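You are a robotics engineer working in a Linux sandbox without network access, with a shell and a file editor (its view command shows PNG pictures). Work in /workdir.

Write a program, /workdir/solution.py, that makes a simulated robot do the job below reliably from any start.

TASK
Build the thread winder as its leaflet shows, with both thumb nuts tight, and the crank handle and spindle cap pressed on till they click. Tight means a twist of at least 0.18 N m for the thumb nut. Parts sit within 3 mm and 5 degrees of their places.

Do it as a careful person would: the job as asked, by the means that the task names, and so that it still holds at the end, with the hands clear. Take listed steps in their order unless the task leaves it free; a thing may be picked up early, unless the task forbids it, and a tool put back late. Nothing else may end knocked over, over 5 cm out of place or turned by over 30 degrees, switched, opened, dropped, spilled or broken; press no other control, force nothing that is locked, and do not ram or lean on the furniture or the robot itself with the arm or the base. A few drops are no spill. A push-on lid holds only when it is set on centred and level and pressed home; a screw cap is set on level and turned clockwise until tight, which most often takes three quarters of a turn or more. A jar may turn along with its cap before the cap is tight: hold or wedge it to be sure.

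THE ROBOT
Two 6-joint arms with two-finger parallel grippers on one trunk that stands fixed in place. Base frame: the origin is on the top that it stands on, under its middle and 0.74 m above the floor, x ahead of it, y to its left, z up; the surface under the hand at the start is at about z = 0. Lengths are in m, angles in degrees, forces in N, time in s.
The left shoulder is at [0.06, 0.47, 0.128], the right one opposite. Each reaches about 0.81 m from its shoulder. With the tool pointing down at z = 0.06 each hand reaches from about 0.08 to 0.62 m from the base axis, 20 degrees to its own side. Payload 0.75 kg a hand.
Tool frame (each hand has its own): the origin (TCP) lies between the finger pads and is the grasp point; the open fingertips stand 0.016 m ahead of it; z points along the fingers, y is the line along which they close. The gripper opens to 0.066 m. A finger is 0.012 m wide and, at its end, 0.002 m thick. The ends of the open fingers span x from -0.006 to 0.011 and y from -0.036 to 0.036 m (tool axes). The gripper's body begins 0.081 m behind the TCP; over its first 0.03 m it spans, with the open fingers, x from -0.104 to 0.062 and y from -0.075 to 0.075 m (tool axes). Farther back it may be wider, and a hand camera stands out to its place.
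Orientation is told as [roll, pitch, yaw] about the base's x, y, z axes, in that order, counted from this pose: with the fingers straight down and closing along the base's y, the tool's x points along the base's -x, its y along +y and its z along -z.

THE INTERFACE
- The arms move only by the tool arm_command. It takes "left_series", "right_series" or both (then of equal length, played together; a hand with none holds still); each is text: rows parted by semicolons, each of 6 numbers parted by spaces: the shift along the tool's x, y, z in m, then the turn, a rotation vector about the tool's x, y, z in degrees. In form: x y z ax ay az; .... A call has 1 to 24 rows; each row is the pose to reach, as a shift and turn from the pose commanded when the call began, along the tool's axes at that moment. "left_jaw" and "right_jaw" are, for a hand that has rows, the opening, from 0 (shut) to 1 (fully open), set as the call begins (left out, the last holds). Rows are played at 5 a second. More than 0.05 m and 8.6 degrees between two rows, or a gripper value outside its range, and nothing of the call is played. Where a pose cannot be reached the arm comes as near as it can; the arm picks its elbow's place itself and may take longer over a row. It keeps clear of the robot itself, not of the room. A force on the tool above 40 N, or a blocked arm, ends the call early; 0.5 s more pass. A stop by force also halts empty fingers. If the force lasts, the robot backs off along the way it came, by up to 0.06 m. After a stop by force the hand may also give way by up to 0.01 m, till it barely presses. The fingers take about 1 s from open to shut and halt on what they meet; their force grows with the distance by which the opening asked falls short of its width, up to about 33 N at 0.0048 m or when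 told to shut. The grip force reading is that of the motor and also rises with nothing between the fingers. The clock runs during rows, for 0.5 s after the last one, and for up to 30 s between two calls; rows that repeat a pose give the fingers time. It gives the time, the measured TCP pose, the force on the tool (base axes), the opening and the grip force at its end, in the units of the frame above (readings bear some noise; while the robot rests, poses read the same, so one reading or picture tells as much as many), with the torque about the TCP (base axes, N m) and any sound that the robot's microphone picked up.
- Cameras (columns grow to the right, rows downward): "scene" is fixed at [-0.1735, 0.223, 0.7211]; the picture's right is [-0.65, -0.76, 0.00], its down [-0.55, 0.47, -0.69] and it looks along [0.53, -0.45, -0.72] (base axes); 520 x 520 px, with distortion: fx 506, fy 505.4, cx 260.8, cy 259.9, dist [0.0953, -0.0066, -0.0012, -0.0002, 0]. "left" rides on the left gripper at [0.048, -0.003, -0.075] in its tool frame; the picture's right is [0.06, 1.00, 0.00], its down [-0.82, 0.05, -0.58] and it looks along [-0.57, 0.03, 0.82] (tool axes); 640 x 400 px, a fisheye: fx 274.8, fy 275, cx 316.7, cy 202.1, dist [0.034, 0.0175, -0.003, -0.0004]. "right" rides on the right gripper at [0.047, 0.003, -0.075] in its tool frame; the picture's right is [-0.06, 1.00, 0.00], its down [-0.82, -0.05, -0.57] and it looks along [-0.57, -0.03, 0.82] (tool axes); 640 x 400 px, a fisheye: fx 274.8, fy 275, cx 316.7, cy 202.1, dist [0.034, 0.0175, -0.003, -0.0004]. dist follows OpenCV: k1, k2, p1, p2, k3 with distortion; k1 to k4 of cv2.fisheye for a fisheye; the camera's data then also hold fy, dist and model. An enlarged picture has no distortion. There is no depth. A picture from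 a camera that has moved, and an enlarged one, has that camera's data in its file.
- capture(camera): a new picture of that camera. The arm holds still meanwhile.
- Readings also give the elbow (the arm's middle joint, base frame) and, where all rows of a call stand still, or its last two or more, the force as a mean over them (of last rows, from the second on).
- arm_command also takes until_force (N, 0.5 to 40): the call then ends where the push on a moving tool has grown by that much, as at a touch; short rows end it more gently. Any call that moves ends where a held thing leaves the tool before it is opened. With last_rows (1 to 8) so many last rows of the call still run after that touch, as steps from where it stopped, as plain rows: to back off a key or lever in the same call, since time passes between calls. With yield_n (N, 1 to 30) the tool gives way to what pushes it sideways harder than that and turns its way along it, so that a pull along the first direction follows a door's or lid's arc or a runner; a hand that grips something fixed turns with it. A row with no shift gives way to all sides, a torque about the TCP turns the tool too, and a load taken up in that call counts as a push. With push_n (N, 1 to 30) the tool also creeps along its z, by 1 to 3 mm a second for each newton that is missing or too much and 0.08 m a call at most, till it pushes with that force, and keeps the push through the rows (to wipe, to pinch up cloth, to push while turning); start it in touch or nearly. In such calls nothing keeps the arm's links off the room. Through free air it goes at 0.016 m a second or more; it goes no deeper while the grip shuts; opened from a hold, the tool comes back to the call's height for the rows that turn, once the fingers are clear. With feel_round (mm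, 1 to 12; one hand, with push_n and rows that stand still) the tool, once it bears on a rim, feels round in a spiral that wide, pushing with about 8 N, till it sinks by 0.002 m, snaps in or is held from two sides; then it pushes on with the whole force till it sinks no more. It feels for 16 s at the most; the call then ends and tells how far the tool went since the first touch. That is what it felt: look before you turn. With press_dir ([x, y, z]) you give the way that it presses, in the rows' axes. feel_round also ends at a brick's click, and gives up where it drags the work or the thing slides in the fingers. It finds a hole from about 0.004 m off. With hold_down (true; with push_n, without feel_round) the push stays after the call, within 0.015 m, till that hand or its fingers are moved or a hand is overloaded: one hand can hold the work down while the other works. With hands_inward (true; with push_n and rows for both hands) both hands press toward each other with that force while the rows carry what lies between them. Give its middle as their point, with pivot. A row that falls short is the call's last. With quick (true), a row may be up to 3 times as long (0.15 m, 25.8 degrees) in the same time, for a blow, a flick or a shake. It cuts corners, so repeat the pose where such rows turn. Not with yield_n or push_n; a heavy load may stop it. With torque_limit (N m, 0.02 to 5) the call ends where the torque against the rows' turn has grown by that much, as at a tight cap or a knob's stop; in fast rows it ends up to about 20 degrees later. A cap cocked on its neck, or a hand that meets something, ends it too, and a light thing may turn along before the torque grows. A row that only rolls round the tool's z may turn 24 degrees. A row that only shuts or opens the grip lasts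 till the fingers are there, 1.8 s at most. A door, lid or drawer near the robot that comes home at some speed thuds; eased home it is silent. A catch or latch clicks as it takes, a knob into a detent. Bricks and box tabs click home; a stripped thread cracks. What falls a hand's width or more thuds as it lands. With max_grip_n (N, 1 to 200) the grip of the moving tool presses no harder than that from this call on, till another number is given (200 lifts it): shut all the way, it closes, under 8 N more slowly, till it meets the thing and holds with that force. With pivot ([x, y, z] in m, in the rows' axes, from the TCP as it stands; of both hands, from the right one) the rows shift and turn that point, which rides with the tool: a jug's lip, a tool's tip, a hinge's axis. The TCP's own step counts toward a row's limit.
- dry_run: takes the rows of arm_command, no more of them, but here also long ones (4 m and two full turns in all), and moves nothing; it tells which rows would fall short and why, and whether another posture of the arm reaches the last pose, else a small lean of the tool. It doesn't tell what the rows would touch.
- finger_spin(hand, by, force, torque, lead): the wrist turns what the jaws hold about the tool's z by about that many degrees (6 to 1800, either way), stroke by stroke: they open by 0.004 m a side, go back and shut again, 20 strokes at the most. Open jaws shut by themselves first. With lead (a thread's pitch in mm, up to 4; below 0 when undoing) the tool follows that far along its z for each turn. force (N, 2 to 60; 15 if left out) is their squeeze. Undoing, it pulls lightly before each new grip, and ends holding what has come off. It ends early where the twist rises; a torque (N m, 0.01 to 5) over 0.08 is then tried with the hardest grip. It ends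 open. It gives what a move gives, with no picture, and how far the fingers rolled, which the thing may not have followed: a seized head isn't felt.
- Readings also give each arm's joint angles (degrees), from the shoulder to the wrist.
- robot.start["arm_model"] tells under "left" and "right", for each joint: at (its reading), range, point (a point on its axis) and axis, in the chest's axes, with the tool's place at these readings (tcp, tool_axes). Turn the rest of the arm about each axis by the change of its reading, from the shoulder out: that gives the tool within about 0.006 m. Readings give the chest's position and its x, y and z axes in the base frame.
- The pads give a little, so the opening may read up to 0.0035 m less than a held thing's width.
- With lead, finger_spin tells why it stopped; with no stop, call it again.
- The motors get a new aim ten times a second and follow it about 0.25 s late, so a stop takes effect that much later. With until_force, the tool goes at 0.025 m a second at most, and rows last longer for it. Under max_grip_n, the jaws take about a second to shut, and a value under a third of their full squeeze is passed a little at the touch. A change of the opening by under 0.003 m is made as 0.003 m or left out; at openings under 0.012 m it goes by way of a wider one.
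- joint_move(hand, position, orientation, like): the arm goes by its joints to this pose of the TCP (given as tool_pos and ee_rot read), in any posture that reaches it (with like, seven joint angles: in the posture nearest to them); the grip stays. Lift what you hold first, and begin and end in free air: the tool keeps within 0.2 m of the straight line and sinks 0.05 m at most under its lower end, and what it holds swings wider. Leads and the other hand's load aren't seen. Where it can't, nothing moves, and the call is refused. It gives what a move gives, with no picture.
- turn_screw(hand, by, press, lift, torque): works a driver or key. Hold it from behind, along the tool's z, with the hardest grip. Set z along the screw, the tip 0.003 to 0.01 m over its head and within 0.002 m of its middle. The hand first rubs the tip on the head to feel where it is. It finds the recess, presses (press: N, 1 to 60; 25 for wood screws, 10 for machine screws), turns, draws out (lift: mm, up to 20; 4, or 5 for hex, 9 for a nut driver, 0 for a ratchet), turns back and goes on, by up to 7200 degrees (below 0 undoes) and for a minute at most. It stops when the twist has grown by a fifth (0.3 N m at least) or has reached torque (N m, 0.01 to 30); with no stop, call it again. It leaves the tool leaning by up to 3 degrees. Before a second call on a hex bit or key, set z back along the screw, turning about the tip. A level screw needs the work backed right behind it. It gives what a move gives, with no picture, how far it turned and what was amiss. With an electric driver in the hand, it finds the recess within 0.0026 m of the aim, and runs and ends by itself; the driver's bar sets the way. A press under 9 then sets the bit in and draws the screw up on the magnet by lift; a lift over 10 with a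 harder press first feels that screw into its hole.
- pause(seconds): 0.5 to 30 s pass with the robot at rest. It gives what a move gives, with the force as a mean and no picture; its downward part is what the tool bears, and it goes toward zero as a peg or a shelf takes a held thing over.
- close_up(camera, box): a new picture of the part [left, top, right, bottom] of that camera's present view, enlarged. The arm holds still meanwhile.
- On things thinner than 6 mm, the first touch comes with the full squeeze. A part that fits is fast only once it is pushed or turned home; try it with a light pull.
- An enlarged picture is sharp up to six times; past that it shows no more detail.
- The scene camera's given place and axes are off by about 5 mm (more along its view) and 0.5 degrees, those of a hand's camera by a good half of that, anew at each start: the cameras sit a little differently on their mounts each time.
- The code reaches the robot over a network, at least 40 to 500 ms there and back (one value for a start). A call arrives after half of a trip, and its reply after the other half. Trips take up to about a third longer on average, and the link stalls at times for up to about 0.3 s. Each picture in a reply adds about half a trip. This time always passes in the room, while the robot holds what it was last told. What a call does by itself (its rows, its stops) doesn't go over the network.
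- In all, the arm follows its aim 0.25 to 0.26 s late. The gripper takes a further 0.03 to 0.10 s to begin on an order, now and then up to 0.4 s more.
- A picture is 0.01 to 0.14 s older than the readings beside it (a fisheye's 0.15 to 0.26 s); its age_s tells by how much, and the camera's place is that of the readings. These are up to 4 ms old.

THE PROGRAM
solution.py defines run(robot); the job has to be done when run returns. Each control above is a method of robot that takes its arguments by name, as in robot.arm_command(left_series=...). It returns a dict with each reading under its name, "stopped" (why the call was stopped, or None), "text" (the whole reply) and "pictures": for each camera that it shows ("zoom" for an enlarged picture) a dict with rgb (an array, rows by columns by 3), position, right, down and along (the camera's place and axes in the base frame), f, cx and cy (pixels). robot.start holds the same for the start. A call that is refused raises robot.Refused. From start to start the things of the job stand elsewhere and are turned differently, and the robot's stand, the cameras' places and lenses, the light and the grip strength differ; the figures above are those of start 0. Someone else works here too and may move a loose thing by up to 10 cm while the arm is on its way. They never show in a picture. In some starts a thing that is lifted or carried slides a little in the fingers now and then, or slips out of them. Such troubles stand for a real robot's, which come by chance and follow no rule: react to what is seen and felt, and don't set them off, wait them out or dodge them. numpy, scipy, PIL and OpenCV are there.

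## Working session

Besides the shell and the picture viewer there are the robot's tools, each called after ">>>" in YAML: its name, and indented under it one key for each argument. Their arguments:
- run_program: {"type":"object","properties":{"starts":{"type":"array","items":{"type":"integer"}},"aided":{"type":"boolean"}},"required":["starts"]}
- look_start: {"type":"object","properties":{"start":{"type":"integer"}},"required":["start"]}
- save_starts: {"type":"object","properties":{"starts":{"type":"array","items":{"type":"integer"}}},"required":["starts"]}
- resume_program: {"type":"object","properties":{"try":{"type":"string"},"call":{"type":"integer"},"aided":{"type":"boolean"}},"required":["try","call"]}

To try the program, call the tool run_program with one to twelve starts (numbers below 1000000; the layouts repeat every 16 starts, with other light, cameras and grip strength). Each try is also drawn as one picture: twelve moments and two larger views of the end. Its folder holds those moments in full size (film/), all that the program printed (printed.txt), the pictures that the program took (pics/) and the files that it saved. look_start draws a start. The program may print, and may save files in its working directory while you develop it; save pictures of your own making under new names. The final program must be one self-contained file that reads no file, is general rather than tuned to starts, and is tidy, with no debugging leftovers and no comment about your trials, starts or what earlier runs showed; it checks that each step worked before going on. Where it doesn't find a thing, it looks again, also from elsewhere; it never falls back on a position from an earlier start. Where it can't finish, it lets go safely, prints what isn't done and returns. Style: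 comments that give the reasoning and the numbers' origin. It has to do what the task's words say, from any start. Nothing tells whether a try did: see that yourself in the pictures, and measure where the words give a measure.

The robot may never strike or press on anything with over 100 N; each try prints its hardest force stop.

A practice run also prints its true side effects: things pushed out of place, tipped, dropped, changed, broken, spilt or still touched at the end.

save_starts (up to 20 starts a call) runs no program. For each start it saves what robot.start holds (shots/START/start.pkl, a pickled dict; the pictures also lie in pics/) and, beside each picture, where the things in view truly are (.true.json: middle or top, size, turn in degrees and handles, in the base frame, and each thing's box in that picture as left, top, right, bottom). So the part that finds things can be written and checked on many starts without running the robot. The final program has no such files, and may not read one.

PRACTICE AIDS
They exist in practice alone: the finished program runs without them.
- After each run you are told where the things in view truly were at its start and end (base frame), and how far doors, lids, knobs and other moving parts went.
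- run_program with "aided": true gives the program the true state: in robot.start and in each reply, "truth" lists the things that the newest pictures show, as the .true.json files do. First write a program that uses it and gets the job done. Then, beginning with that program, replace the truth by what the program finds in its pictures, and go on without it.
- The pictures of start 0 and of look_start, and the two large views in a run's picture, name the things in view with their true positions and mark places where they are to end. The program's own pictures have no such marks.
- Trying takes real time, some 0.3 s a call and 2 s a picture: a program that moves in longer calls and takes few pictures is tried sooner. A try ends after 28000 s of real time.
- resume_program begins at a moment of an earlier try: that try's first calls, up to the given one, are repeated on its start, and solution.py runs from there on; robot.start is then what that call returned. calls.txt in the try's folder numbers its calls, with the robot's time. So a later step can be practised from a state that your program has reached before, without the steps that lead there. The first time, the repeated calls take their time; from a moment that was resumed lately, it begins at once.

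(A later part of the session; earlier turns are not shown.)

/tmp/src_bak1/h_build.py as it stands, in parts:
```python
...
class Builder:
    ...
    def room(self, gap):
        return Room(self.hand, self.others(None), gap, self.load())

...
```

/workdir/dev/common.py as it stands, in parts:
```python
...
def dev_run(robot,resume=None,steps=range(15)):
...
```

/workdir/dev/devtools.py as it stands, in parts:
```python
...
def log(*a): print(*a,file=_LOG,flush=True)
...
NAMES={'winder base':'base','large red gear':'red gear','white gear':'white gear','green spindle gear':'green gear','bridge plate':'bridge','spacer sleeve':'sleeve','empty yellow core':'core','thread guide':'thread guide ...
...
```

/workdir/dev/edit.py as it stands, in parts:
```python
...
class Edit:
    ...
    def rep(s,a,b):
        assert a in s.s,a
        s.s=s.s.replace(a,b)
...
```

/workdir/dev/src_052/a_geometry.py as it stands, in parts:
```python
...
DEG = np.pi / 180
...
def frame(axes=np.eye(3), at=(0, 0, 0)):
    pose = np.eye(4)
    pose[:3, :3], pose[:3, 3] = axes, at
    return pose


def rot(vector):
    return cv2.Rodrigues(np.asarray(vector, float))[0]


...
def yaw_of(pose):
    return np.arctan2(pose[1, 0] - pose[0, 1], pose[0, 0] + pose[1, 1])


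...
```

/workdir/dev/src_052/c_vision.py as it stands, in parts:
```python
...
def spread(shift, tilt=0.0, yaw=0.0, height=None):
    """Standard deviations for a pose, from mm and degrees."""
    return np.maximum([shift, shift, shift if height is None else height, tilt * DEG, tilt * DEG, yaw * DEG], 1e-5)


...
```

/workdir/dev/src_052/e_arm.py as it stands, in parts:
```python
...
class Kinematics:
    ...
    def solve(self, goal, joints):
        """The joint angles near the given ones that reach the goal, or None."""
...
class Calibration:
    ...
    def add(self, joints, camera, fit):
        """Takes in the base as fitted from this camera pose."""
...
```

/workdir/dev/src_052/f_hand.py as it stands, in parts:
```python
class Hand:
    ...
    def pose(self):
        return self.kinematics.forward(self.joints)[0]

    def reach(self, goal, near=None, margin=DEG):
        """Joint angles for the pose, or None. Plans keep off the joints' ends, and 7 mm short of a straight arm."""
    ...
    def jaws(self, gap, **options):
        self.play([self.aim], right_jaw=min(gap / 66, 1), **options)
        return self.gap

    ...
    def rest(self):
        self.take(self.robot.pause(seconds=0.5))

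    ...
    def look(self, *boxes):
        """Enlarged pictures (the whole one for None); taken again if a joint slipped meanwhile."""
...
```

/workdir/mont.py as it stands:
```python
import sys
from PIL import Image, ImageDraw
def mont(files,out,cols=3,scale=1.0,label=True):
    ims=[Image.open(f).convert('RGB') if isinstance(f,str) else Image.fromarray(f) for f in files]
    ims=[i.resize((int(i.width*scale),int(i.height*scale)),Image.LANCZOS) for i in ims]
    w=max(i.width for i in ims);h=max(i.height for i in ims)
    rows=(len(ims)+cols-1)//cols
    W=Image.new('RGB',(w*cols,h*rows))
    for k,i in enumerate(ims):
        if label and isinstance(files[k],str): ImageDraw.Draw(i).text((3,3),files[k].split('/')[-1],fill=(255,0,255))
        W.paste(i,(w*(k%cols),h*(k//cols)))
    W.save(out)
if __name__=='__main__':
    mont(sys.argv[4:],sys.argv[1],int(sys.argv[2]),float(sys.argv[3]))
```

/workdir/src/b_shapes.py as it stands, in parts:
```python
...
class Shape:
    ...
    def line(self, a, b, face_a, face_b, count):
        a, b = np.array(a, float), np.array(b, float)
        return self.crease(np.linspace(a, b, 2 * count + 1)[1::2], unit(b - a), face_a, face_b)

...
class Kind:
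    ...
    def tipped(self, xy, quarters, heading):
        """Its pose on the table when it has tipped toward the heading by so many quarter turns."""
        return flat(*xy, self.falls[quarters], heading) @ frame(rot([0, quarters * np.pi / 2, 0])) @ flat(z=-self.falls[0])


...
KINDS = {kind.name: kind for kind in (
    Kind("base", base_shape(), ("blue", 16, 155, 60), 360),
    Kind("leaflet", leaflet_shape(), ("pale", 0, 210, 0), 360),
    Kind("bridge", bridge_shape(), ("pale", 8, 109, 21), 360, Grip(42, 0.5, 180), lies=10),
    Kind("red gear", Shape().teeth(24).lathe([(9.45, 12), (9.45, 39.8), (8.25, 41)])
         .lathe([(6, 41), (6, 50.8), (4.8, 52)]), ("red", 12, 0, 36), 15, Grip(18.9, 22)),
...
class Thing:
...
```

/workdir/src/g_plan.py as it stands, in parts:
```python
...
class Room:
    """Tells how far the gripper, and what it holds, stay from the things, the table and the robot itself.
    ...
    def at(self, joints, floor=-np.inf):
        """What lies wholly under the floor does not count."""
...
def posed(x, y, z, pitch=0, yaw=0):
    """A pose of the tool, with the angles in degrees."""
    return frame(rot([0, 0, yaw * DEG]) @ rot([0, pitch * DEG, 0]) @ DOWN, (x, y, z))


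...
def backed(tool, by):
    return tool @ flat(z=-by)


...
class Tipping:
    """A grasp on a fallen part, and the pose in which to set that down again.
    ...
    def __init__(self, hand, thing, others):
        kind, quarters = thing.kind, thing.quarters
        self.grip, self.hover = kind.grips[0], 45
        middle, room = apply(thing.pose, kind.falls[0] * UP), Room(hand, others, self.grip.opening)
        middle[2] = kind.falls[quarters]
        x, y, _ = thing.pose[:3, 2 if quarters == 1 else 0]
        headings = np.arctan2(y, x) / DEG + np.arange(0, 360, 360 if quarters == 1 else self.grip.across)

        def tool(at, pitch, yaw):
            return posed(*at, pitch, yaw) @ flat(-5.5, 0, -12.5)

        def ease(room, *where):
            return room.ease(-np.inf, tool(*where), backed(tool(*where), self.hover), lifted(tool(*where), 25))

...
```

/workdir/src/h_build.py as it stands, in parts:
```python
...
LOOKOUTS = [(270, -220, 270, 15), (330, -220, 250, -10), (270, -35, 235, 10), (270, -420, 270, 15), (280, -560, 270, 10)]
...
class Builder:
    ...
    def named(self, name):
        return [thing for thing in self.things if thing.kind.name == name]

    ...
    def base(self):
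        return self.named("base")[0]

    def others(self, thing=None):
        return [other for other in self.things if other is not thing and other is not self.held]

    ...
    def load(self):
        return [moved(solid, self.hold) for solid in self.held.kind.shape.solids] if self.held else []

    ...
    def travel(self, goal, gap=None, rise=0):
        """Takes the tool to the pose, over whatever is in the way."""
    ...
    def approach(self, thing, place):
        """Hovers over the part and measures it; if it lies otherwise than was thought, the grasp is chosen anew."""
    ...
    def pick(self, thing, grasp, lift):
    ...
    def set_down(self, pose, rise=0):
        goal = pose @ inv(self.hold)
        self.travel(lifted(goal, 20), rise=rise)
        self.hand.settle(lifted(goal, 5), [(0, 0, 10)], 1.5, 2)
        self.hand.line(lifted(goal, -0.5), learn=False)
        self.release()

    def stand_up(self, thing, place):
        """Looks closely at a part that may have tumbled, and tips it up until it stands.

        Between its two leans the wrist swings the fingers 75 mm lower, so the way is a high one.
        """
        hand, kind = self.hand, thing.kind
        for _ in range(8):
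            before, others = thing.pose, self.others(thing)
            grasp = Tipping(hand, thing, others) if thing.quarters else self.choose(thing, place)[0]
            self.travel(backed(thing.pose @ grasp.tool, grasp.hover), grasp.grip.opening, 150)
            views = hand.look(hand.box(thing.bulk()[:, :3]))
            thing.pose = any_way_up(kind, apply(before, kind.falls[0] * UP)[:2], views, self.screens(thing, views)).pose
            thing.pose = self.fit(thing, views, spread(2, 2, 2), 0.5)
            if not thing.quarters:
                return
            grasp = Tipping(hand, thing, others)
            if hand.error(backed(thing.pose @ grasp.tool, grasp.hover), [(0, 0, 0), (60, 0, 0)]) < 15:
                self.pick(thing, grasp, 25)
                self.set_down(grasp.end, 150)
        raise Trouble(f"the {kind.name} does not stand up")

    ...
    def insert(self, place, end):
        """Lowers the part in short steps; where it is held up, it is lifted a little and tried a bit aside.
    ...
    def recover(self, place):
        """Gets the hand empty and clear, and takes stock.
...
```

```bash
cd /workdir; python3 - <<'E'
import sys
sys.path.insert(0,'dev')
from edit import Edit
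with Edit('g_plan.py') as e:
    e.rep('''        middle[2] = kind.falls[quarters]
''','')
with Edit('h_build.py') as e:
    e.rep("for _ in range(8):\n            before, others","for _ in range(10):\n            before, others")
    e.rep("spread(2, 2, 2), 0.5)","spread(2, 1, 2), 0.5)")
E
cat > dev/r5.py <<'E'
def upset(b,place,rng):
    hand,kind=b.hand,place.kind
    thing=min([t for t in b.named(kind.name) if not t.fitted],key=lambda t:t.pose[0,3])
    grasp,end=b.approach(thing,place)
    if kind.name=='thumb nut':
        tips=1 if rng.random()<0.3 else 2
        thing.pose=kind.tipped(thing.pose[:2,3],2,yaw_of(thing.pose))
        while thing.quarters>2-tips:
            g=Tipping(hand,thing,b.others(thing));b.travel(backed(thing.pose@g.tool,45),g.grip.opening,150);b.pick(thing,g,25);b.set_down(g.end,150)
    else:
        b.pick(thing,grasp,rng.uniform(25,60));room=Room(hand,b.others(),30,b.load());c=[]
        for a in (-50,-40,40,50):
            T=hand.pose@frame(rot([0,a*DEG,0]));j=hand.reach(T,hand.joints)
            if j is not None: c.append((min(room.at(j),12)+rng.random(),T))
        hand.line(max(c,key=lambda c:c[0])[1]);hand.jaws(50);b.held=None;hand.rest()
    b.things.remove(thing);b.fallen.add(kind)
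    b.travel(posed(*LOOKOUTS[0]),66,150);hand.look(None)
    log('UPSET',[(t['centre'],t.get('foot_top_z'),t['yaw']) for t in hand.robot.truth if NAMES.get(t['name'])==kind.name],'call',hand.robot.n)
    b.recover(place)
_mount=Builder.mount
def mount(self,place):
    name=place.kind.name
    if name in('thumb nut','thread guide') and place.kind not in self.fallen:
        try: upset(self,place,np.random.default_rng(int(abs(self.base.pose[0,3])*1000)))
        except Trouble as t: log('UPSET failed',t);print('upset failed',t);self.fallen.add(place.kind);self.recover(place)
    _mount(self,place)
Builder.mount=mount
def run(robot): dev_run(robot)
E
python3 build.py dev dev/r5.py
```

```text
(no output)
```

>>> run_program:
  starts: [154,155,156,157,158,159,160,161]
  aided: true

```text
start 154: the program ran to its end; ended at 2731 s after 1198 calls; force stops 0; side effects: none; picture: runs/053_start154/film.png
truly, at the start (base frame, m): winder base middle [0.267, -0.218, 0.033], turned -83.0 degrees; large red gear middle [0.107, -0.067, 0.026], turned -71.0 degrees; white gear middle [0.369, 0.011, 0.006], turned -101.0 degrees; green spindle gear middle [0.44, 0.088, 0.05], turned -115.0 degrees; bridge plate middle [0.396, -0.193, 0.014], turned -90.0 degrees; spacer sleeve middle [0.441, 0.035, 0.009], turned -100.0 degrees; spacer sleeve middle [0.463, -0.071, 0.009], turned -116.0 degrees; empty yellow core middle [0.303, -0.437, 0.031], turned -66.0 degrees; thread guide middle [0.374, -0.354, 0.036], turned -121.0 degrees; tension disc middle [0.457, -0.261, 0.005], turned -81.0 degrees; tension disc middle [0.441, -0.344, 0.005], turned -55.0 degrees; teal thread spool middle [0.406, -0.513, 0.046], turned -72.0 degrees; thumb nut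 middle [0.456, -0.133, 0.007], turned 87.0 degrees; thumb nut middle [0.458, -0.192, 0.007], turned 98.0 degrees; crank handle middle [0.201, -0.462, 0.019], turned -123.0 degrees; spindle cap middle [0.259, -0.496, 0.008], turned 102.0 degrees
truly, at the end (base frame, m): winder base middle [0.267, -0.218, 0.033], turned -82.0 degrees; large red gear middle [0.256, -0.136, 0.044], turned 15.0 degrees; white gear middle [0.264, -0.195, 0.024], turned 109.0 degrees; green spindle gear middle [0.269, -0.237, 0.068], turned -130.0 degrees; bridge plate middle [0.261, -0.178, 0.037], turned -83.0 degrees; spacer sleeve middle [0.248, -0.082, 0.024], turned 148.0 degrees; spacer sleeve middle [0.274, -0.275, 0.024], turned -34.0 degrees; empty yellow core middle [0.269, -0.237, 0.076], turned -27.0 degrees; thread guide middle [0.378, -0.495, 0.009], turned 111.0 degrees; tension disc middle [0.248, -0.353, 0.03], turned 77.0 degrees; tension disc middle [0.248, -0.353, 0.021], turned 119.0 degrees; teal thread spool middle [0.406, -0.513, 0.046], turned -72.0 degrees; thumb nut middle [0.249, -0.082, 0.047], turned 82.0 degrees; thumb nut middle [0.274, -0.275, 0.047], turned -5.0 degrees; crank handle middle [0.253, -0.117, 0.078], turned -82.0 degrees; spindle cap middle [0.269, -0.237, 0.116], turned 140.0 degrees
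thread guide: there is no room to stand the thread guide up
thread guide: there is no room to stand the thread guide up
thread guide: there is no room to stand the thread guide up
thread guide: there is no room to stand the thread guide up
thread guide: there is no room to stand the thread guide up
failed le "solution.py", line 1835, in mount
    raise Trouble(f"the {name} could not be mounted")
<run_path>.Trouble: the thread guide could not be mounted

tension disc [-1.8 -1.9  0. ] yaw 0; tension disc [-1.8 -1.9  0. ] yaw 0; thread guide [199.1 113.1 -19. ] yaw 13; spool [186.3  65.7 -16. ] yaw 0

start 155: the program ran to its end; ended at 2322 s after 1271 calls; force stops 0; side effects: none; picture: runs/053_start155/film.png
truly, at the start (base frame, m): winder base middle [0.224, -0.249, 0.033], turned -94.0 degrees; large red gear middle [0.162, -0.01, 0.026], turned -79.0 degrees; white gear middle [0.342, 0.007, 0.006], turned -105.0 degrees; green spindle gear middle [0.454, 0.081, 0.05], turned -82.0 degrees; bridge plate middle [0.366, -0.233, 0.014], turned -94.0 degrees; spacer sleeve middle [0.462, 0.006, 0.009], turned -56.0 degrees; spacer sleeve middle [0.414, -0.066, 0.009], turned -125.0 degrees; empty yellow core middle [0.258, -0.447, 0.031], turned -85.0 degrees; thread guide middle [0.424, -0.389, 0.036], turned -68.0 degrees; tension disc middle [0.446, -0.234, 0.005], turned -105.0 degrees; tension disc middle [0.353, -0.421, 0.005], turned -83.0 degrees; teal thread spool middle [0.333, -0.514, 0.046], turned -81.0 degrees; thumb nut middle [0.332, -0.07, 0.007], turned 98.0 degrees; thumb nut middle [0.429, -0.164, 0.007], turned 98.0 degrees; crank handle middle [0.207, -0.478, 0.019], turned -103.0 degrees; spindle cap middle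 [0.196, -0.541, 0.008], turned 61.0 degrees
truly, at the end (base frame, m): winder base middle [0.224, -0.249, 0.033], turned -94.0 degrees; large red gear middle [0.23, -0.166, 0.044], turned -132.0 degrees; white gear middle [0.226, -0.226, 0.024], turned 97.0 degrees; green spindle gear middle [0.223, -0.269, 0.068], turned -78.0 degrees; bridge plate middle [0.227, -0.209, 0.037], turned -94.0 degrees; spacer sleeve middle [0.22, -0.307, 0.024], turned -47.0 degrees; spacer sleeve middle [0.234, -0.112, 0.024], turned -101.0 degrees; empty yellow core middle [0.223, -0.268, 0.076], turned -30.0 degrees; thread guide middle [0.176, -0.335, 0.052], turned -95.0 degrees; tension disc middle [0.179, -0.378, 0.03], turned -152.0 degrees; tension disc middle [0.179, -0.378, 0.021], turned -72.0 degrees; teal thread spool middle [0.246, -0.375, 0.062], turned -41.0 degrees; thumb nut middle [0.234, -0.112, 0.047], turned 69.0 degrees; thumb nut middle [0.22, -0.306, 0.047], turned -16.0 degrees; crank handle middle [0.231, -0.148, 0.078], turned -94.0 degrees; spindle cap middle [0.223, -0.269, 0.116], turned 146.0 degrees
upset failed the fingers do not get at the thumb nut
tension disc: the tension disc does not go on
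all in place

start 156: the program ran to its end; ended at 2816 s after 1450 calls; force stops 0; side effects: none; picture: runs/053_start156/film.png
truly, at the start (base frame, m): winder base middle [0.266, -0.23, 0.033], turned -94.0 degrees; large red gear middle [0.241, -0.007, 0.026], turned -88.0 degrees; white gear middle [0.389, -0.048, 0.006], turned -110.0 degrees; green spindle gear middle [0.49, 0.038, 0.05], turned -101.0 degrees; bridge plate middle [0.378, -0.206, 0.014], turned -90.0 degrees; spacer sleeve middle [0.427, 0.041, 0.009], turned -68.0 degrees; spacer sleeve middle [0.379, 0.023, 0.009], turned -102.0 degrees; empty yellow core middle [0.267, -0.426, 0.031], turned -62.0 degrees; thread guide middle [0.409, -0.416, 0.036], turned -82.0 degrees; tension disc middle [0.456, -0.273, 0.005], turned -86.0 degrees; tension disc middle [0.454, -0.409, 0.005], turned -111.0 degrees; teal thread spool middle [0.368, -0.529, 0.046], turned -53.0 degrees; thumb nut middle [0.44, -0.152, 0.007], turned 74.0 degrees; thumb nut middle [0.46, -0.214, 0.007], turned 92.0 degrees; crank handle middle [0.21, -0.443, 0.019], turned -111.0 degrees; spindle cap middle [0.32, -0.458, 0.008], turned 103.0 degrees
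truly, at the end (base frame, m): winder base middle [0.266, -0.23, 0.033], turned -94.0 degrees; large red gear middle [0.271, -0.148, 0.044], turned -86.0 degrees; white gear middle [0.268, -0.208, 0.024], turned 97.0 degrees; green spindle gear middle [0.264, -0.25, 0.068], turned -108.0 degrees; bridge plate middle [0.268, -0.191, 0.037], turned -94.0 degrees; spacer sleeve middle [0.262, -0.288, 0.024], turned -62.0 degrees; spacer sleeve middle [0.275, -0.094, 0.024], turned 76.0 degrees; empty yellow core middle [0.265, -0.25, 0.076], turned -21.0 degrees; thread guide middle [0.218, -0.317, 0.052], turned 87.0 degrees; tension disc middle [0.221, -0.36, 0.03], turned 105.0 degrees; tension disc middle [0.222, -0.359, 0.021], turned 36.0 degrees; teal thread spool middle [0.288, -0.356, 0.062], turned -11.0 degrees; thumb nut middle [0.275, -0.093, 0.047], turned -77.0 degrees; thumb nut middle [0.262, -0.288, 0.047], turned -17.0 degrees; crank handle middle [0.273, -0.129, 0.078], turned -94.0 degrees; spindle cap middle [0.264, -0.25, 0.116], turned 145.0 degrees
thumb nut: the thumb nut does not stand up
thumb nut: the thumb nut does not stand up
thumb nut: the thumb nut does not stand up
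thumb nut: the thumb nut is not where it should be
all in place

start 157: the program ran to its end; ended at 1967 s after 1166 calls; force stops 0; side effects: none; picture: runs/053_start157/film.png
truly, at the start (base frame, m): winder base middle [0.238, -0.231, 0.033], turned -71.0 degrees; large red gear middle [0.166, 0.026, 0.026], turned -108.0 degrees; white gear middle [0.36, -0.019, 0.006], turned -83.0 degrees; green spindle gear middle [0.474, 0.068, 0.05], turned -108.0 degrees; bridge plate middle [0.39, -0.185, 0.014], turned -90.0 degrees; spacer sleeve middle [0.356, 0.064, 0.009], turned -107.0 degrees; spacer sleeve middle [0.417, -0.026, 0.009], turned -87.0 degrees; empty yellow core middle [0.282, -0.432, 0.031], turned -65.0 degrees; thread guide middle [0.458, -0.405, 0.036], turned -102.0 degrees; tension disc middle [0.456, -0.28, 0.005], turned -92.0 degrees; tension disc middle [0.343, -0.469, 0.005], turned -123.0 degrees; teal thread spool middle [0.419, -0.482, 0.046], turned -94.0 degrees; thumb nut middle [0.462, -0.157, 0.007], turned 85.0 degrees; thumb nut middle [0.408, -0.326, 0.007], turned 73.0 degrees; crank handle middle [0.203, -0.469, 0.019], turned -88.0 degrees; spindle cap middle [0.376, -0.415, 0.008], turned 77.0 degrees
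truly, at the end (base frame, m): winder base middle [0.238, -0.231, 0.033], turned -71.0 degrees; large red gear middle [0.211, -0.153, 0.044], turned -49.0 degrees; white gear middle [0.231, -0.21, 0.024], turned -150.0 degrees; green spindle gear middle [0.244, -0.25, 0.068], turned -86.0 degrees; bridge plate middle [0.225, -0.194, 0.037], turned -72.0 degrees; spacer sleeve middle [0.194, -0.101, 0.024], turned 152.0 degrees; spacer sleeve middle [0.256, -0.286, 0.024], turned -25.0 degrees; empty yellow core middle [0.244, -0.25, 0.076], turned -32.0 degrees; thread guide middle [0.227, -0.33, 0.052], turned 110.0 degrees; tension disc middle [0.246, -0.368, 0.03], turned 104.0 degrees; tension disc middle [0.246, -0.368, 0.021], turned -150.0 degrees; teal thread spool middle [0.306, -0.339, 0.062], turned -62.0 degrees; thumb nut middle [0.256, -0.286, 0.047], turned 4.0 degrees; thumb nut middle [0.194, -0.102, 0.047], turned 125.0 degrees; crank handle middle [0.205, -0.136, 0.078], turned -69.0 degrees; spindle cap middle [0.244, -0.25, 0.116], turned 140.0 degrees
all in place

start 158: the program ran to its end; ended at 1839 s after 734 calls; force stops 0; side effects: none; picture: runs/053_start158/film.png
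truly, at the start (base frame, m): winder base middle [0.223, -0.222, 0.033], turned -103.0 degrees; large red gear middle [0.141, 0.027, 0.026], turned -102.0 degrees; white gear middle [0.291, 0.028, 0.006], turned -59.0 degrees; green spindle gear middle [0.426, 0.08, 0.05], turned -72.0 degrees; bridge plate middle [0.381, -0.194, 0.014], turned -81.0 degrees; spacer sleeve middle [0.391, 0.011, 0.009], turned -83.0 degrees; spacer sleeve middle [0.454, -0.058, 0.009], turned -92.0 degrees; empty yellow core middle [0.258, -0.429, 0.031], turned -71.0 degrees; thread guide middle [0.379, -0.451, 0.036], turned -114.0 degrees; tension disc middle [0.455, -0.293, 0.005], turned -94.0 degrees; tension disc middle [0.459, -0.244, 0.005], turned -93.0 degrees; teal thread spool middle [0.371, -0.363, 0.046], turned -81.0 degrees; thumb nut middle [0.456, -0.139, 0.007], turned 99.0 degrees; thumb nut middle [0.452, -0.192, 0.007], turned 85.0 degrees; crank handle middle [0.183, -0.458, 0.019], turned -95.0 degrees; spindle cap middle [0.278, -0.532, 0.008], turned 88.0 degrees
truly, at the end (base frame, m): winder base middle [0.223, -0.222, 0.033], turned -103.0 degrees; large red gear middle [0.242, -0.141, 0.044], turned -21.0 degrees; white gear middle [0.228, -0.2, 0.024], turned 133.0 degrees; green spindle gear middle [0.219, -0.241, 0.068], turned -59.0 degrees; bridge plate middle [0.232, -0.183, 0.037], turned -103.0 degrees; spacer sleeve middle [0.254, -0.088, 0.025], turned 84.0 degrees; empty yellow core middle [0.258, -0.429, 0.031], turned -71.0 degrees; thread guide middle [0.379, -0.451, 0.036], turned -114.0 degrees; tension disc middle [0.455, -0.293, 0.005], turned -94.0 degrees; tension disc middle [0.459, -0.244, 0.005], turned -93.0 degrees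; teal thread spool middle [0.371, -0.363, 0.046], turned -81.0 degrees; thumb nut middle [0.456, -0.139, 0.007], turned 99.0 degrees; thumb nut middle [0.43, -0.219, 0.013], turned 70.0 degrees; crank handle middle [0.183, -0.458, 0.019], turned -95.0 degrees; spindle cap middle [0.278, -0.532, 0.008], turned 88.0 degrees; loom base middle [0.27, 0.43, 0.024], turned -90.0 degrees
red gear: the red gear is not where it should be
thumb nut: the thumb nut does not stand up
thumb nut: the thumb nut does not stand up
thumb nut: the thumb nut does not stand up
thumb nut: the thumb nut does not stand up
thumb nut: the thumb nut does not stand up
failed  File "solution.py", line 1835, in mount
    raise Trouble(f"the {name} could not be mounted")
<run_path>.Trouble: the thumb nut could not be mounted

thumb nut [  3.8 208.  -40.6] yaw 0; thumb nut [-107.5  200.7  -43.6] yaw 0; core [173.6  80.3 -43.8] yaw 0; crank [340.2  16.4 -58.8] yaw 8; cap [ 269.5  123.  -107.3] yaw 0; tension disc [-115.9  277.7  -16. ] yaw 0; tension disc [-115.9  277.7  -25. ] yaw 0; thread guide [ 97.4 245.2 -16. ] yaw -11; spool [-21.1 145.  -16. ] yaw 0

start 159: the program ran to its end; ended at 1126 s after 543 calls; force stops 0; side effects: none; picture: runs/053_start159/film.png
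truly, at the start (base frame, m): winder base middle [0.22, -0.219, 0.033], turned -108.0 degrees; large red gear middle [0.243, 0.033, 0.026], turned -104.0 degrees; white gear middle [0.39, -0.024, 0.006], turned -99.0 degrees; green spindle gear middle [0.407, 0.046, 0.05], turned -103.0 degrees; bridge plate middle [0.376, -0.251, 0.014], turned -85.0 degrees; spacer sleeve middle [0.473, 0.024, 0.009], turned -89.0 degrees; spacer sleeve middle [0.455, -0.077, 0.009], turned -91.0 degrees; empty yellow core middle [0.233, -0.422, 0.031], turned -68.0 degrees; thread guide middle [0.354, -0.437, 0.036], turned -98.0 degrees; tension disc middle [0.454, -0.264, 0.005], turned -79.0 degrees; tension disc middle [0.455, -0.315, 0.005], turned -86.0 degrees; teal thread spool middle [0.411, -0.42, 0.046], turned -95.0 degrees; thumb nut middle [0.382, -0.094, 0.007], turned 115.0 degrees; thumb nut middle [0.44, -0.123, 0.007], turned 108.0 degrees; crank handle middle [0.204, -0.497, 0.019], turned -76.0 degrees; spindle cap middle [0.33, -0.489, 0.008], turned 66.0 degrees
truly, at the end (base frame, m): winder base middle [0.226, -0.212, 0.033], turned -108.0 degrees; large red gear middle [0.251, -0.133, 0.044], turned -90.0 degrees; white gear middle [0.465, -0.062, 0.006], turned -45.0 degrees; green spindle gear middle [0.22, -0.231, 0.068], turned -111.0 degrees; bridge plate middle [0.237, -0.175, 0.037], turned -108.0 degrees; spacer sleeve middle [0.208, -0.267, 0.025], turned -10.0 degrees; spacer sleeve middle [0.268, -0.082, 0.025], turned 175.0 degrees; empty yellow core middle [0.233, -0.422, 0.031], turned -68.0 degrees; thread guide middle [0.354, -0.437, 0.036], turned -98.0 degrees; tension disc middle [0.454, -0.264, 0.005], turned -79.0 degrees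; tension disc middle [0.455, -0.315, 0.005], turned -86.0 degrees; teal thread spool middle [0.411, -0.42, 0.046], turned -95.0 degrees; thumb nut middle [0.343, -0.074, 0.014], turned -140.0 degrees; thumb nut middle [0.44, -0.123, 0.007], turned 108.0 degrees; crank handle middle [0.204, -0.497, 0.019], turned -76.0 degrees; spindle cap middle [0.33, -0.489, 0.008], turned 66.0 degrees
sleeve: the sleeve is not where it should be
thumb nut: there is no room to stand the thumb nut up
thumb nut: there is no room to stand the thumb nut up
thumb nut: there is no room to stand the thumb nut up
thumb nut: there is no room to stand the thumb nut up
thumb nut: there is no room to stand the thumb nut up
failed  File "solution.py", line 1835, in mount
    raise Trouble(f"the {name} could not be mounted")
<run_path>.Trouble: the thumb nut could not be mounted

white gear [-194.2  180.6  -17.8] yaw 0; thumb nut [-30.3  68.3 -43.6] yaw 0; thumb nut [-225.4   68.3  -43.6] yaw 0; core [177.4  71.2 -43.8] yaw 0; crank [376.4  76.7 -58.8] yaw 32; cap [ 211.1  184.2 -107.3] yaw 0; tension disc [-105.7  285.3  -16. ] yaw 0; tension disc [-105.7  285.3  -25. ] yaw 0; thread guide [ 83.8 233.  -16. ] yaw 10; spool [ 15.5 209.3 -16. ] yaw 0

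start 160: the program ran to its end; ended at 2013 s after 1109 calls; force stops 0; side effects: none; picture: runs/053_start160/film.png
truly, at the start (base frame, m): winder base middle [0.246, -0.223, 0.033], turned -101.0 degrees; large red gear middle [0.157, 0.03, 0.026], turned -95.0 degrees; white gear middle [0.327, 0.009, 0.006], turned -65.0 degrees; green spindle gear middle [0.442, 0.055, 0.05], turned -77.0 degrees; bridge plate middle [0.389, -0.218, 0.014], turned -87.0 degrees; spacer sleeve middle [0.363, -0.074, 0.009], turned -73.0 degrees; spacer sleeve middle [0.388, 0.004, 0.009], turned -67.0 degrees; empty yellow core middle [0.266, -0.422, 0.031], turned -99.0 degrees; thread guide middle [0.365, -0.382, 0.036], turned -119.0 degrees; tension disc middle [0.454, -0.262, 0.005], turned -91.0 degrees; tension disc middle [0.375, -0.466, 0.005], turned -123.0 degrees; teal thread spool middle [0.453, -0.486, 0.046], turned -101.0 degrees; thumb nut middle [0.411, -0.051, 0.007], turned 81.0 degrees; thumb nut middle [0.452, -0.197, 0.007], turned 90.0 degrees; crank handle middle [0.218, -0.508, 0.019], turned -63.0 degrees; spindle cap middle [0.197, -0.446, 0.008], turned 109.0 degrees
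truly, at the end (base frame, m): winder base middle [0.246, -0.223, 0.033], turned -101.0 degrees; large red gear middle [0.262, -0.142, 0.044], turned -47.0 degrees; white gear middle [0.251, -0.2, 0.024], turned 157.0 degrees; green spindle gear middle [0.242, -0.242, 0.068], turned -85.0 degrees; bridge plate middle [0.254, -0.183, 0.037], turned -102.0 degrees; spacer sleeve middle [0.273, -0.089, 0.024], turned -56.0 degrees; spacer sleeve middle [0.235, -0.279, 0.024], turned -51.0 degrees; empty yellow core middle [0.243, -0.242, 0.076], turned -66.0 degrees; thread guide middle [0.187, -0.303, 0.052], turned -101.0 degrees; tension disc middle [0.185, -0.345, 0.03], turned 76.0 degrees; tension disc middle [0.185, -0.345, 0.021], turned -60.0 degrees; teal thread spool middle [0.251, -0.35, 0.062], turned -24.0 degrees; thumb nut middle [0.273, -0.088, 0.047], turned 124.0 degrees; thumb nut middle [0.235, -0.279, 0.047], turned -27.0 degrees; crank handle middle [0.266, -0.124, 0.078], turned -102.0 degrees; spindle cap middle [0.242, -0.242, 0.116], turned 127.0 degrees
all in place

start 161: the program ran to its end; ended at 2130 s after 1211 calls; force stops 3, the hardest at 42 N; side effects: none; picture: runs/053_start161/film.png
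truly, at the start (base frame, m): winder base middle [0.232, -0.229, 0.033], turned -86.0 degrees; large red gear middle [0.237, 0.024, 0.026], turned -104.0 degrees; white gear middle [0.374, 0.034, 0.006], turned -97.0 degrees; green spindle gear middle [0.447, 0.041, 0.05], turned -57.0 degrees; bridge plate middle [0.355, -0.206, 0.014], turned -91.0 degrees; spacer sleeve middle [0.372, -0.061, 0.009], turned -96.0 degrees; spacer sleeve middle [0.453, -0.026, 0.009], turned -95.0 degrees; empty yellow core middle [0.388, -0.411, 0.031], turned -66.0 degrees; thread guide middle [0.329, -0.429, 0.036], turned -60.0 degrees; tension disc middle [0.393, -0.352, 0.005], turned -89.0 degrees; tension disc middle [0.439, -0.303, 0.005], turned -105.0 degrees; teal thread spool middle [0.34, -0.535, 0.046], turned -123.0 degrees; thumb nut middle [0.414, -0.104, 0.007], turned 96.0 degrees; thumb nut middle [0.456, -0.207, 0.007], turned 106.0 degrees; crank handle middle [0.115, -0.337, 0.019], turned -62.0 degrees; spindle cap middle [0.262, -0.494, 0.008], turned 117.0 degrees
truly, at the end (base frame, m): winder base middle [0.232, -0.229, 0.033], turned -86.0 degrees; large red gear middle [0.226, -0.147, 0.044], turned -123.0 degrees; white gear middle [0.23, -0.207, 0.024], turned 128.0 degrees; green spindle gear middle [0.233, -0.249, 0.068], turned -71.0 degrees; bridge plate middle [0.229, -0.189, 0.037], turned -86.0 degrees; spacer sleeve middle [0.222, -0.092, 0.024], turned -60.0 degrees; spacer sleeve middle [0.236, -0.287, 0.024], turned -77.0 degrees; empty yellow core middle [0.233, -0.249, 0.076], turned -30.0 degrees; thread guide middle [0.315, -0.361, 0.009], turned -4.0 degrees; tension disc middle [0.205, -0.364, 0.021], turned -127.0 degrees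; tension disc middle [0.205, -0.363, 0.03], turned 172.0 degrees; teal thread spool middle [0.34, -0.535, 0.046], turned -123.0 degrees; thumb nut middle [0.222, -0.093, 0.047], turned 52.0 degrees; thumb nut middle [0.236, -0.287, 0.047], turned -8.0 degrees; crank handle middle [0.224, -0.128, 0.078], turned -86.0 degrees; spindle cap middle [0.233, -0.249, 0.116], turned 62.0 degrees
upset failed the thumb nut slipped out of the fingers
crank: the crank is not where it should be
thread guide: the fingers do not get at the thread guide
thread guide: the fingers do not get at the thread guide
thread guide: the fingers do not get at the thread guide
thread guide: the fingers do not get at the thread guide
thread guide: the fingers do not get at the thread guide
failed le "solution.py", line 1835, in mount
    raise Trouble(f"the {name} could not be mounted")
<run_path>.Trouble: the thread guide could not be mounted

thread guide [ 46.8 115.3 -16. ] yaw 82; spool [187.6  55.5 -16. ] yaw 0
```

```bash
cd /workdir; awk '/=== step 2 /,/=== step 3 /' runs/053_start159/log.txt | grep -v "^      play" | cut -c1-210; grep -n "TRUE MOVE" runs/053_start159/log.txt | head -20
```

```text
=== step 2 white gear call 112 t 185.5 cpu 28
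  choose white gear score 7.2 grip,pitch,turn,end,src,dst [  0.    15.    45.   315.    13.96  11.14] at [390.83 -25.27  -0.11]
    route rise 0 spare 4.9 ends [22.86 30.9 ]
    fit white gear 1 share 0.96 n 200 moved [-0.02 -0.01  0.02 -0.01  0.03  0.01] sd [0.23 0.23 0.42 0.34 0.34 0.17]
    snap 14 white gear
    settle [0.67] sag [-0.02  1.1   0.38 -0.01  0.36 -0.04]
  gripped 52.0 33.0
    vantage 9 cost 0.54 (14, 25, 22)
    route rise 150 spare -1.2 ends [30.52  8.41]
    fit white gear 1 share 0.72 n 196 moved [ 1.23  1.52 -0.93  0.62 -0.78  3.52] sd [0.22 0.19 0.27 0.31 0.31 0.18]
    snap 15 white gear
    fit base 1 share 0.69 n 477 moved [-0.78  0.31 -0.42 -0.04  0.    0.15] sd [0.2  0.11 0.3  0.21 0.19 0.11]
    snap 16 base
    settle [1.8  0.93 0.7  0.35] sag [ 0.1   0.77  0.6   0.02  0.04 -0.11]
    down 12.7 [-1.13 -0.67 13.41 -0.09  0.23 -0.12]
    down 8.2 [-0.78 -0.22  7.17 -0.04  0.01 -0.13]
    down 3.7 [-0.52 -0.47  3.17 -0.16  0.3  -0.  ]
    down -0.8 [-0.89 -0.48 -0.06 -0.17  0.16 -0.02]
    down -2.0 [-0.94 -0.5  -0.17 -0.03  0.15 -0.4 ]
    fit white gear 1 share 0.74 n 163 moved [ 0.07  0.06  0.    0.21 -0.32 -0.03] sd [0.21 0.18 0.26 0.31 0.32 0.19]
    snap 17 white gear
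  down [-0.87 -0.43 -0.16  0.18 -0.17 -0.43]
    fit base 1 share 0.76 n 343 moved [-0.05  0.26 -0.49 -0.09 -0.26 -0.13] sd [0.39 0.14 0.33 0.2  0.15 0.12]
    snap 18 base
    fit white gear 1 share 0.77 n 164 moved [-0.04 -0.04  0.06 -0.02 -0.   -0.01] sd [0.21 0.18 0.27 0.3  0.31 0.18]
    snap 19 white gear
  placed white gear [-0.41 -0.47  0.35 -0.12 -0.47 -0.34]
=== step 3 sleeve call 142 t 233.2 cpu 31
192:  TRUE MOVE base [ 220. -219.   33.] -> [ 226. -212.   33.] call 145
193:  TRUE MOVE red gear [ 245. -141.   44.] -> [ 251. -133.   44.] call 145
194:  TRUE MOVE white gear [ 227. -198.   27.] -> [368. -95. 120.] call 145
195:  TRUE MOVE green gear [ 213. -238.   71.] -> [ 220. -231.   68.] call 145
197:  TRUE MOVE white gear [368. -95. 120.] -> [453. -71.  50.] call 146
203:  TRUE MOVE white gear [453. -71.  50.] -> [465. -65.   6.] call 149
204:  TRUE MOVE sleeve [455. -77.   9.] -> [ 464. -110.    9.] call 149
589:  TRUE MOVE thumb nut [356. -63.  13.] -> [343. -74.  14.] call 415
```

```bash
cd /workdir; sed -n 176,215p runs/053_start159/log.txt | cut -c1-230; sed -n 138,150p runs/053_start159/calls.txt; ls runs/053_start159/fits | sed -n 30,50p | tr '\n' ' '
```

```text
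      play 3 t 225.8 F [-1.9, -3.1, 2.2] gap 51.9 off [-0.05 -0.08 -0.1   0.05 -0.05 -0.06] 
    down -0.8 [-0.89 -0.48 -0.06 -0.17  0.16 -0.02]
      play 3 t 227.2 F [-1.8, -4.4, 7.1] gap 51.9 off [-0.03 -0.13 -0.27  0.04  0.26  0.34] 
    down -2.0 [-0.94 -0.5  -0.17 -0.03  0.15 -0.4 ]
    fit white gear 1 share 0.74 n 163 moved [ 0.07  0.06  0.    0.21 -0.32 -0.03] sd [0.21 0.18 0.26 0.31 0.32 0.19]
    snap 17 white gear
  down [-0.87 -0.43 -0.16  0.18 -0.17 -0.43]
      play 1 t 231.1 F [0.7, 0.3, 1.0] gap 62.9 off [-0.   -0.17 -0.23 -0.04  0.15  0.4 ] 
    fit base 1 share 0.76 n 343 moved [-0.05  0.26 -0.49 -0.09 -0.26 -0.13] sd [0.39 0.14 0.33 0.2  0.15 0.12]
    snap 18 base
    fit white gear 1 share 0.77 n 164 moved [-0.04 -0.04  0.06 -0.02 -0.   -0.01] sd [0.21 0.18 0.27 0.3  0.31 0.18]
    snap 19 white gear
  placed white gear [-0.41 -0.47  0.35 -0.12 -0.47 -0.34]
=== step 3 sleeve call 142 t 233.2 cpu 31
  choose sleeve score 7.4 grip,pitch,turn,end,src,dst [ 0.    0.   90.   90.   13.78  7.73] at [456.19 -77.53  -0.77]
    route rise 150 spare -13.9 ends [ 4.73 25.81]
  TRUE MOVE base [ 220. -219.   33.] -> [ 226. -212.   33.] call 145
  TRUE MOVE red gear [ 245. -141.   44.] -> [ 251. -133.   44.] call 145
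  TRUE MOVE white gear [ 227. -198.   27.] -> [368. -95. 120.] call 145
  TRUE MOVE green gear [ 213. -238.   71.] -> [ 220. -231.   68.] call 145
      play 19 t 243.1 F [-10.0, -9.8, -3.2] gap 52.0 off [ 0.37 -0.64  0.71 -0.17 -0.32  0.54] 
  TRUE MOVE white gear [368. -95. 120.] -> [453. -71.  50.] call 146
      play 18 t 247.5 F [-3.1, -3.1, -0.8] gap 52.0 off [ 0.13 -0.49  0.91 -0.14 -0.24  0.22] 
    fit sleeve 1 share 0.18 n 164 moved [ 4.44 -7.56 -1.78 -0.03  0.03  0.  ] sd [0.19 0.46 1.47 0.49 0.49 0.  ]
    fit sleeve 4 share 0.30 n 166 moved [ -1.1   28.66 -18.98  -1.24  -0.01   0.  ] sd [0.22 0.83 1.5  0.49 0.5  0.  ]
    snap 20 sleeve
  TROUBLE sleeve the sleeve is not where it should be call 148
  TRUE MOVE white gear [453. -71.  50.] -> [465. -65.   6.] call 149
  TRUE MOVE sleeve [455. -77.   9.] -> [ 464. -110.    9.] call 149
      play 1 t 251.2 F [-0.1, -0.9, -0.3] gap 62.0 off [ 0.13 -0.31  0.57 -0.21 -0.2   0.23] 
      play 6 t 253.3 F [1.5, 1.6, 1.3] gap 62.0 off [-0.03  0.41 -0.63 -0.06  0.58  0.05] 
    route rise 150 spare 36.6 ends [40.24 99.  ]
      play 23 t 258.8 F [7.1, 7.1, 4.0] gap 66.0 off [-0.09  0.73 -1.17 -0.34  0.18 -0.54] 
    route rise 0 spare 81.0 ends [99. 99.]
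      play 10 t 263.3 F [4.9, 5.1, 3.9] gap 66.0 off [ 0.04  0.16 -0.79 -0.    0.1  -0.06] 
    route rise 0 spare 81.0 ends [99. 99.]
      play 12 t 268.2 F [-8.0, -13.1, -7.4] gap 66.0 off [-0.16 -0.71  0.78 -0.13 -0.33 -0.51] 
    route rise 0 spare 81.0 ends [99. 99.]
      play 19 t 274.6 F [4.8, 2.4, 3.4] gap 66.0 off [ 0.46 -0.39 -0.7  -0.02  0.26  0.49] 
    route rise 0 spare 81.0 ends [99. 99.]
138 228.9 s pause
139 231.1 s arm_command
140 231.4 s capture
141 231.8 s close_up
142 233.2 s pause
143 236.8 s joint_move
144 238.1 s pause
145 243.1 s arm_command
146 247.5 s arm_command
147 247.8 s close_up
148 249.2 s pause
149 251.2 s arm_command
150 253.3 s arm_command
020_0_sleeve.png 021_0_base.png 021_1_base.png 021_2_base.png 021_3_base.png 021_4_base.png 021_5_base.png 021_6_base.png 021_7_base.png 021_8_base.png 022_0_sleeve.png 023_0_sleeve.png 024_0_base.png 024_1_base.png 025_0_sleeve.png 026_0_sleeve.png 027_0_sleeve.png 028_0_sleeve.png 029_0_base.png 029_1_base.png 030_0_sleeve.png 
```

```bash
cd /workdir; cat > /tmp/t7.py <<'E'
exec(open('/workdir/dev/load.py').read())
def builder(path):
    st=pickle.load(open(path,'rb'))
    class R: start=st['start']
    b=Builder(R());b.hand.__dict__.update(st['hand']);b.hand.calibration.__dict__.update(st['cal'])
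    b.things=[Thing(KINDS[n],T,f) for n,T,f in st['things']];b.hand.read=b.hand.aim+b.hand.sag;return b
b=builder('runs/053_start159/state3.pkl');h=b.hand
print(h.kinematics.limits/DEG,h.read/DEG,h.calibration.offsets/DEG)
for by in (0,7.5,15,30,45):
    j=h.kinematics.solve(backed(h.pose,by),h.joints);print(by,(j-h.calibration.offsets)/DEG)
E
python3 /tmp/t7.py; python3 - <<'E'
import glob,re
# how often a release was not followed by a retreat
n=m=0
for f in sorted(glob.glob('/workdir/runs/0[45]*/log.txt')):
    L=open(f).read().split('\n')
    for i,l in enumerate(L):
        if l.startswith('  down [') and i+2<len(L) and L[i+1].strip().startswith('play 1 '):
            n+=1;k=re.match(r'\s*play (\d+)',L[i+2])
            if not k or int(k[1])<6: m+=1;print(f[14:30],i,L[i+2][:60])
print(n,m)
E
```

```text
[[-175. -104.    2. -175. -105. -175.]
 [ 175.   70.  178.  175.  126.  175.]] [ 59.8   11.89 113.92  -1.94  67.87 173.48] [ 0.    0.48 -0.54 -0.59  0.48 -1.17]
0 [ 59.8   11.89 113.92  -1.94  67.87 173.48]
7.5 [ 59.85  11.38 112.99  -1.9   69.31 173.46]
15 [ 59.9   10.9  112.02  -1.87  70.75 173.43]
30 [ 59.99  10.06 110.    -1.81  73.63 173.39]
45 [ 60.08   9.35 107.84  -1.75  76.49 173.35]
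053_start159/log 181     fit base 1 share 0.76 n 343 moved [-0.05  0.26 -0.49 -0.
1334 1
```

```bash
cd /workdir; for s in 158 156; do echo "#### $s"; awk '/UPSET/{p=1} p' runs/053_start$s/log.txt | grep "UPSET\|tipping\|postures\|TROUBLE\|gripped\|fit thumb\|TRUE" | head -34 | cut -c1-175; done
```

```text
#### 158
UPSET [([0.456, -0.139, 0.007], [0.0, 0.013], 99.0), ([0.432, -0.218, 0.007], [0.0, 0.013], -95.0)] call 336
    postures [0.51 0.8  0.55] [695, 697, 926]
    postures [0.53 0.8  0.81] [752, 708, 934]
  tipping thumb nut quarters 2 tips True first 6.1 40 95 best 9.9 [ 440.   -220.     13.    -50.    335.36] from [ 440.77 -221.08    7.33]
    postures [0.28 0.88 0.92] [172, 140, 186]
    fit thumb nut 1 share 0.91 n 186 moved [ 0.    0.01 -0.01 -0.02 -0.01  0.  ] sd [0.08 0.22 0.5  0.64 0.68 1.25]
  tipping thumb nut quarters 2 tips True first 6.9 40 100 best 9.6 [ 440.  -220.    13.   -50.   339.8] from [ 440.86 -220.46    7.72]
  gripped 25.2 24.7
  tipping thumb nut quarters 1 tips False first 5.9 30 160 best 4.9 [ 360.  -100.    13.    30.   459.7] from [ 439.03 -220.48   13.77]
    postures [0.86 0.28 0.32] [176, 136, 182]
    fit thumb nut 1 share 0.86 n 176 moved [-0.01  0.   -0.   -0.   -0.   -0.02] sd [0.81 0.13 0.21 0.46 0.49 1.75]
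  tipping thumb nut quarters 1 tips False first 5.7 -15 -20 best 8.8 [ 440.   -220.     13.    -15.     99.61] from [ 440.06 -221.27   14.48]
  tipping thumb nut quarters 1 tips False first 5.7 -15 -20 best 8.8 [ 440.   -220.     13.    -15.     99.61] from [ 440.06 -221.27   14.48]
    postures [0.84 0.24 0.32] [170, 140, 186]
    fit thumb nut 1 share 0.84 n 170 moved [ 0.   -0.    0.   -0.   -0.01  0.01] sd [0.66 0.1  0.42 0.62 0.6  1.58]
  tipping thumb nut quarters 1 tips False first 5.5 30 160 best 4.9 [ 360.   -100.     13.     30.    459.66] from [ 439.06 -220.96   13.83]
  tipping thumb nut quarters 1 tips False first 5.5 30 160 best 4.9 [ 360.   -100.     13.     30.    459.66] from [ 439.06 -220.96   13.83]
    postures [0.88 0.29 0.24] [176, 136, 182]
    fit thumb nut 1 share 0.88 n 176 moved [-0.    0.   -0.    0.    0.   -0.01] sd [0.84 0.13 0.2  0.46 0.49 1.78]
  tipping thumb nut quarters 1 tips False first 5.6 -15 -20 best 8.8 [ 440.   -220.     13.    -15.     99.72] from [ 440.21 -221.44   14.6 ]
  tipping thumb nut quarters 1 tips False first 5.6 -15 -20 best 8.8 [ 440.   -220.     13.    -15.     99.72] from [ 440.21 -221.44   14.6 ]
    postures [0.86 0.26 0.28] [170, 140, 186]
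    fit thumb nut 1 share 0.86 n 170 moved [-0.   -0.   -0.    0.01  0.   -0.02] sd [0.67 0.1  0.42 0.62 0.59 1.58]
  tipping thumb nut quarters 1 tips False first 5.1 30 160 best 4.9 [ 360.   -100.     13.     30.    459.59] from [ 438.68 -221.18   13.55]
  tipping thumb nut quarters 1 tips False first 5.1 30 160 best 4.9 [ 360.   -100.     13.     30.    459.59] from [ 438.68 -221.18   13.55]
    postures [0.86 0.32 0.3 ] [176, 136, 182]
    fit thumb nut 1 share 0.86 n 176 moved [-0.04 -0.   -0.01 -0.   -0.01  0.06] sd [0.83 0.13 0.2  0.47 0.49 1.78]
  tipping thumb nut quarters 1 tips False first 5.7 -15 -20 best 8.8 [ 440.   -220.     13.    -15.     99.66] from [ 440.26 -221.39   14.64]
  tipping thumb nut quarters 1 tips False first 5.7 -15 -20 best 8.8 [ 440.   -220.     13.    -15.     99.66] from [ 440.26 -221.39   14.64]
    postures [0.84 0.35 0.34] [170, 140, 186]
    fit thumb nut 1 share 0.85 n 170 moved [-0.01  0.   -0.01  0.   -0.   -0.01] sd [0.68 0.1  0.42 0.63 0.6  1.58]
  tipping thumb nut quarters 1 tips False first 5.6 30 160 best 4.9 [ 360.   -100.     13.     30.    459.62] from [ 438.93 -220.64   13.29]
  tipping thumb nut quarters 1 tips False first 5.6 30 160 best 4.9 [ 360.   -100.     13.     30.    459.62] from [ 438.93 -220.64   13.29]
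    postures [0.85 0.34 0.3 ] [176, 136, 182]
#### 156
UPSET [([0.403, -0.105, 0.007], [0.0, 0.013], 166.0), ([0.46, -0.214, 0.007], [0.0, 0.013], 92.0)] call 348
    postures [0.51 0.77 0.82] [1034, 816, 1091]
    postures [0.51 0.81 0.59] [785, 750, 980]
  tipping thumb nut quarters 2 tips True first 4.7 40 480 best 7.8 [ 400.   -100.     13.    -50.    659.93] from [ 400.36 -100.8     6.93]
    postures [0.28 0.87 0.93] [151, 140, 186]
    fit thumb nut 1 share 0.93 n 186 moved [-0.    0.   -0.   -0.01  0.02 -0.01] sd [0.13 0.17 0.51 0.66 0.69 1.23]
  tipping thumb nut quarters 2 tips True first 4.1 40 121 best 7.2 [ 400.   -100.     13.    -50.    300.83] from [ 399.69 -101.44    6.89]
  gripped 25.2 32.7
  tipping thumb nut quarters 1 tips False first 6.4 0 121 best 5.6 [ 400.   -100.     13.      0.    301.21] from [399.77 -99.06  12.31]
    postures [0.85 0.27 0.29] [159, 136, 186]
    fit thumb nut 1 share 0.85 n 159 moved [-0.01  0.    0.    0.    0.01  0.03] sd [0.83 0.16 0.25 0.45 0.41 1.7 ]
  tipping thumb nut quarters 1 tips False first 4.6 30 122 best 4.2 [360.   -60.    13.    30.   301.85] from [ 401.27 -100.8    13.18]
  tipping thumb nut quarters 1 tips False first 4.6 30 122 best 4.2 [360.   -60.    13.    30.   301.85] from [ 401.27 -100.8    13.18]
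    postures [0.86 0.26 0.27] [176, 136, 178]
    fit thumb nut 1 share 0.87 n 176 moved [-0.    0.   -0.    0.    0.    0.01] sd [0.87 0.13 0.17 0.42 0.49 1.79]
  tipping thumb nut quarters 1 tips False first 5.2 -15 122 best 6.6 [ 400.   -100.     13.    -15.    301.71] from [ 400.38 -100.28   13.64]
  tipping thumb nut quarters 1 tips False first 5.2 -15 122 best 6.6 [ 400.   -100.     13.    -15.    301.71] from [ 400.38 -100.28   13.64]
    postures [0.83 0.28 0.22] [132, 140, 186]
    fit thumb nut 1 share 0.84 n 132 moved [-0.01 -0.    0.01  0.    0.   -0.01] sd [0.71 0.16 0.43 0.56 0.5  1.45]
  tipping thumb nut quarters 1 tips False first 4.7 30 122 best 4.2 [360.   -60.    13.    30.   302.03] from [ 401.48 -100.89   13.06]
  tipping thumb nut quarters 1 tips False first 4.7 30 122 best 4.2 [360.   -60.    13.    30.   302.03] from [ 401.48 -100.89   13.06]
    postures [0.82 0.27 0.23] [176, 136, 182]
    fit thumb nut 1 share 0.83 n 176 moved [-0.   -0.   -0.    0.01  0.    0.  ] sd [0.86 0.14 0.18 0.44 0.5  1.79]
  tipping thumb nut quarters 1 tips False first 5.3 -15 122 best 6.5 [ 400.   -100.     13.    -15.    301.82] from [400.58 -99.84  13.37]
  tipping thumb nut quarters 1 tips False first 5.3 -15 122 best 6.5 [ 400.   -100.     13.    -15.    301.82] from [400.58 -99.84  13.37]
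    postures [0.8  0.29 0.29] [132, 140, 186]
    fit thumb nut 1 share 0.80 n 132 moved [-0. -0.  0. -0.  0.  0.] sd [0.74 0.16 0.43 0.56 0.5  1.47]
  tipping thumb nut quarters 1 tips False first 4.7 30 122 best 4.2 [360.   -60.    13.    30.   301.96] from [ 401.41 -100.82   13.01]
  tipping thumb nut quarters 1 tips False first 4.7 30 122 best 4.2 [360.   -60.    13.    30.   301.96] from [ 401.41 -100.82   13.01]
    postures [0.86 0.22 0.22] [176, 132, 182]
    fit thumb nut 1 share 0.85 n 176 moved [-0.01 -0.   -0.    0.01 -0.01  0.01] sd [0.84 0.13 0.17 0.43 0.48 1.79]
  tipping thumb nut quarters 1 tips False first 4.6 -15 122 best 6.5 [ 400.   -100.     13.    -15.    301.78] from [ 400.39 -100.65   13.04]
  tipping thumb nut quarters 1 tips False first 4.6 -15 122 best 6.5 [ 400.   -100.     13.    -15.    301.78] from [ 400.39 -100.65   13.04]
    postures [0.83 0.28 0.27] [132, 140, 186]
```

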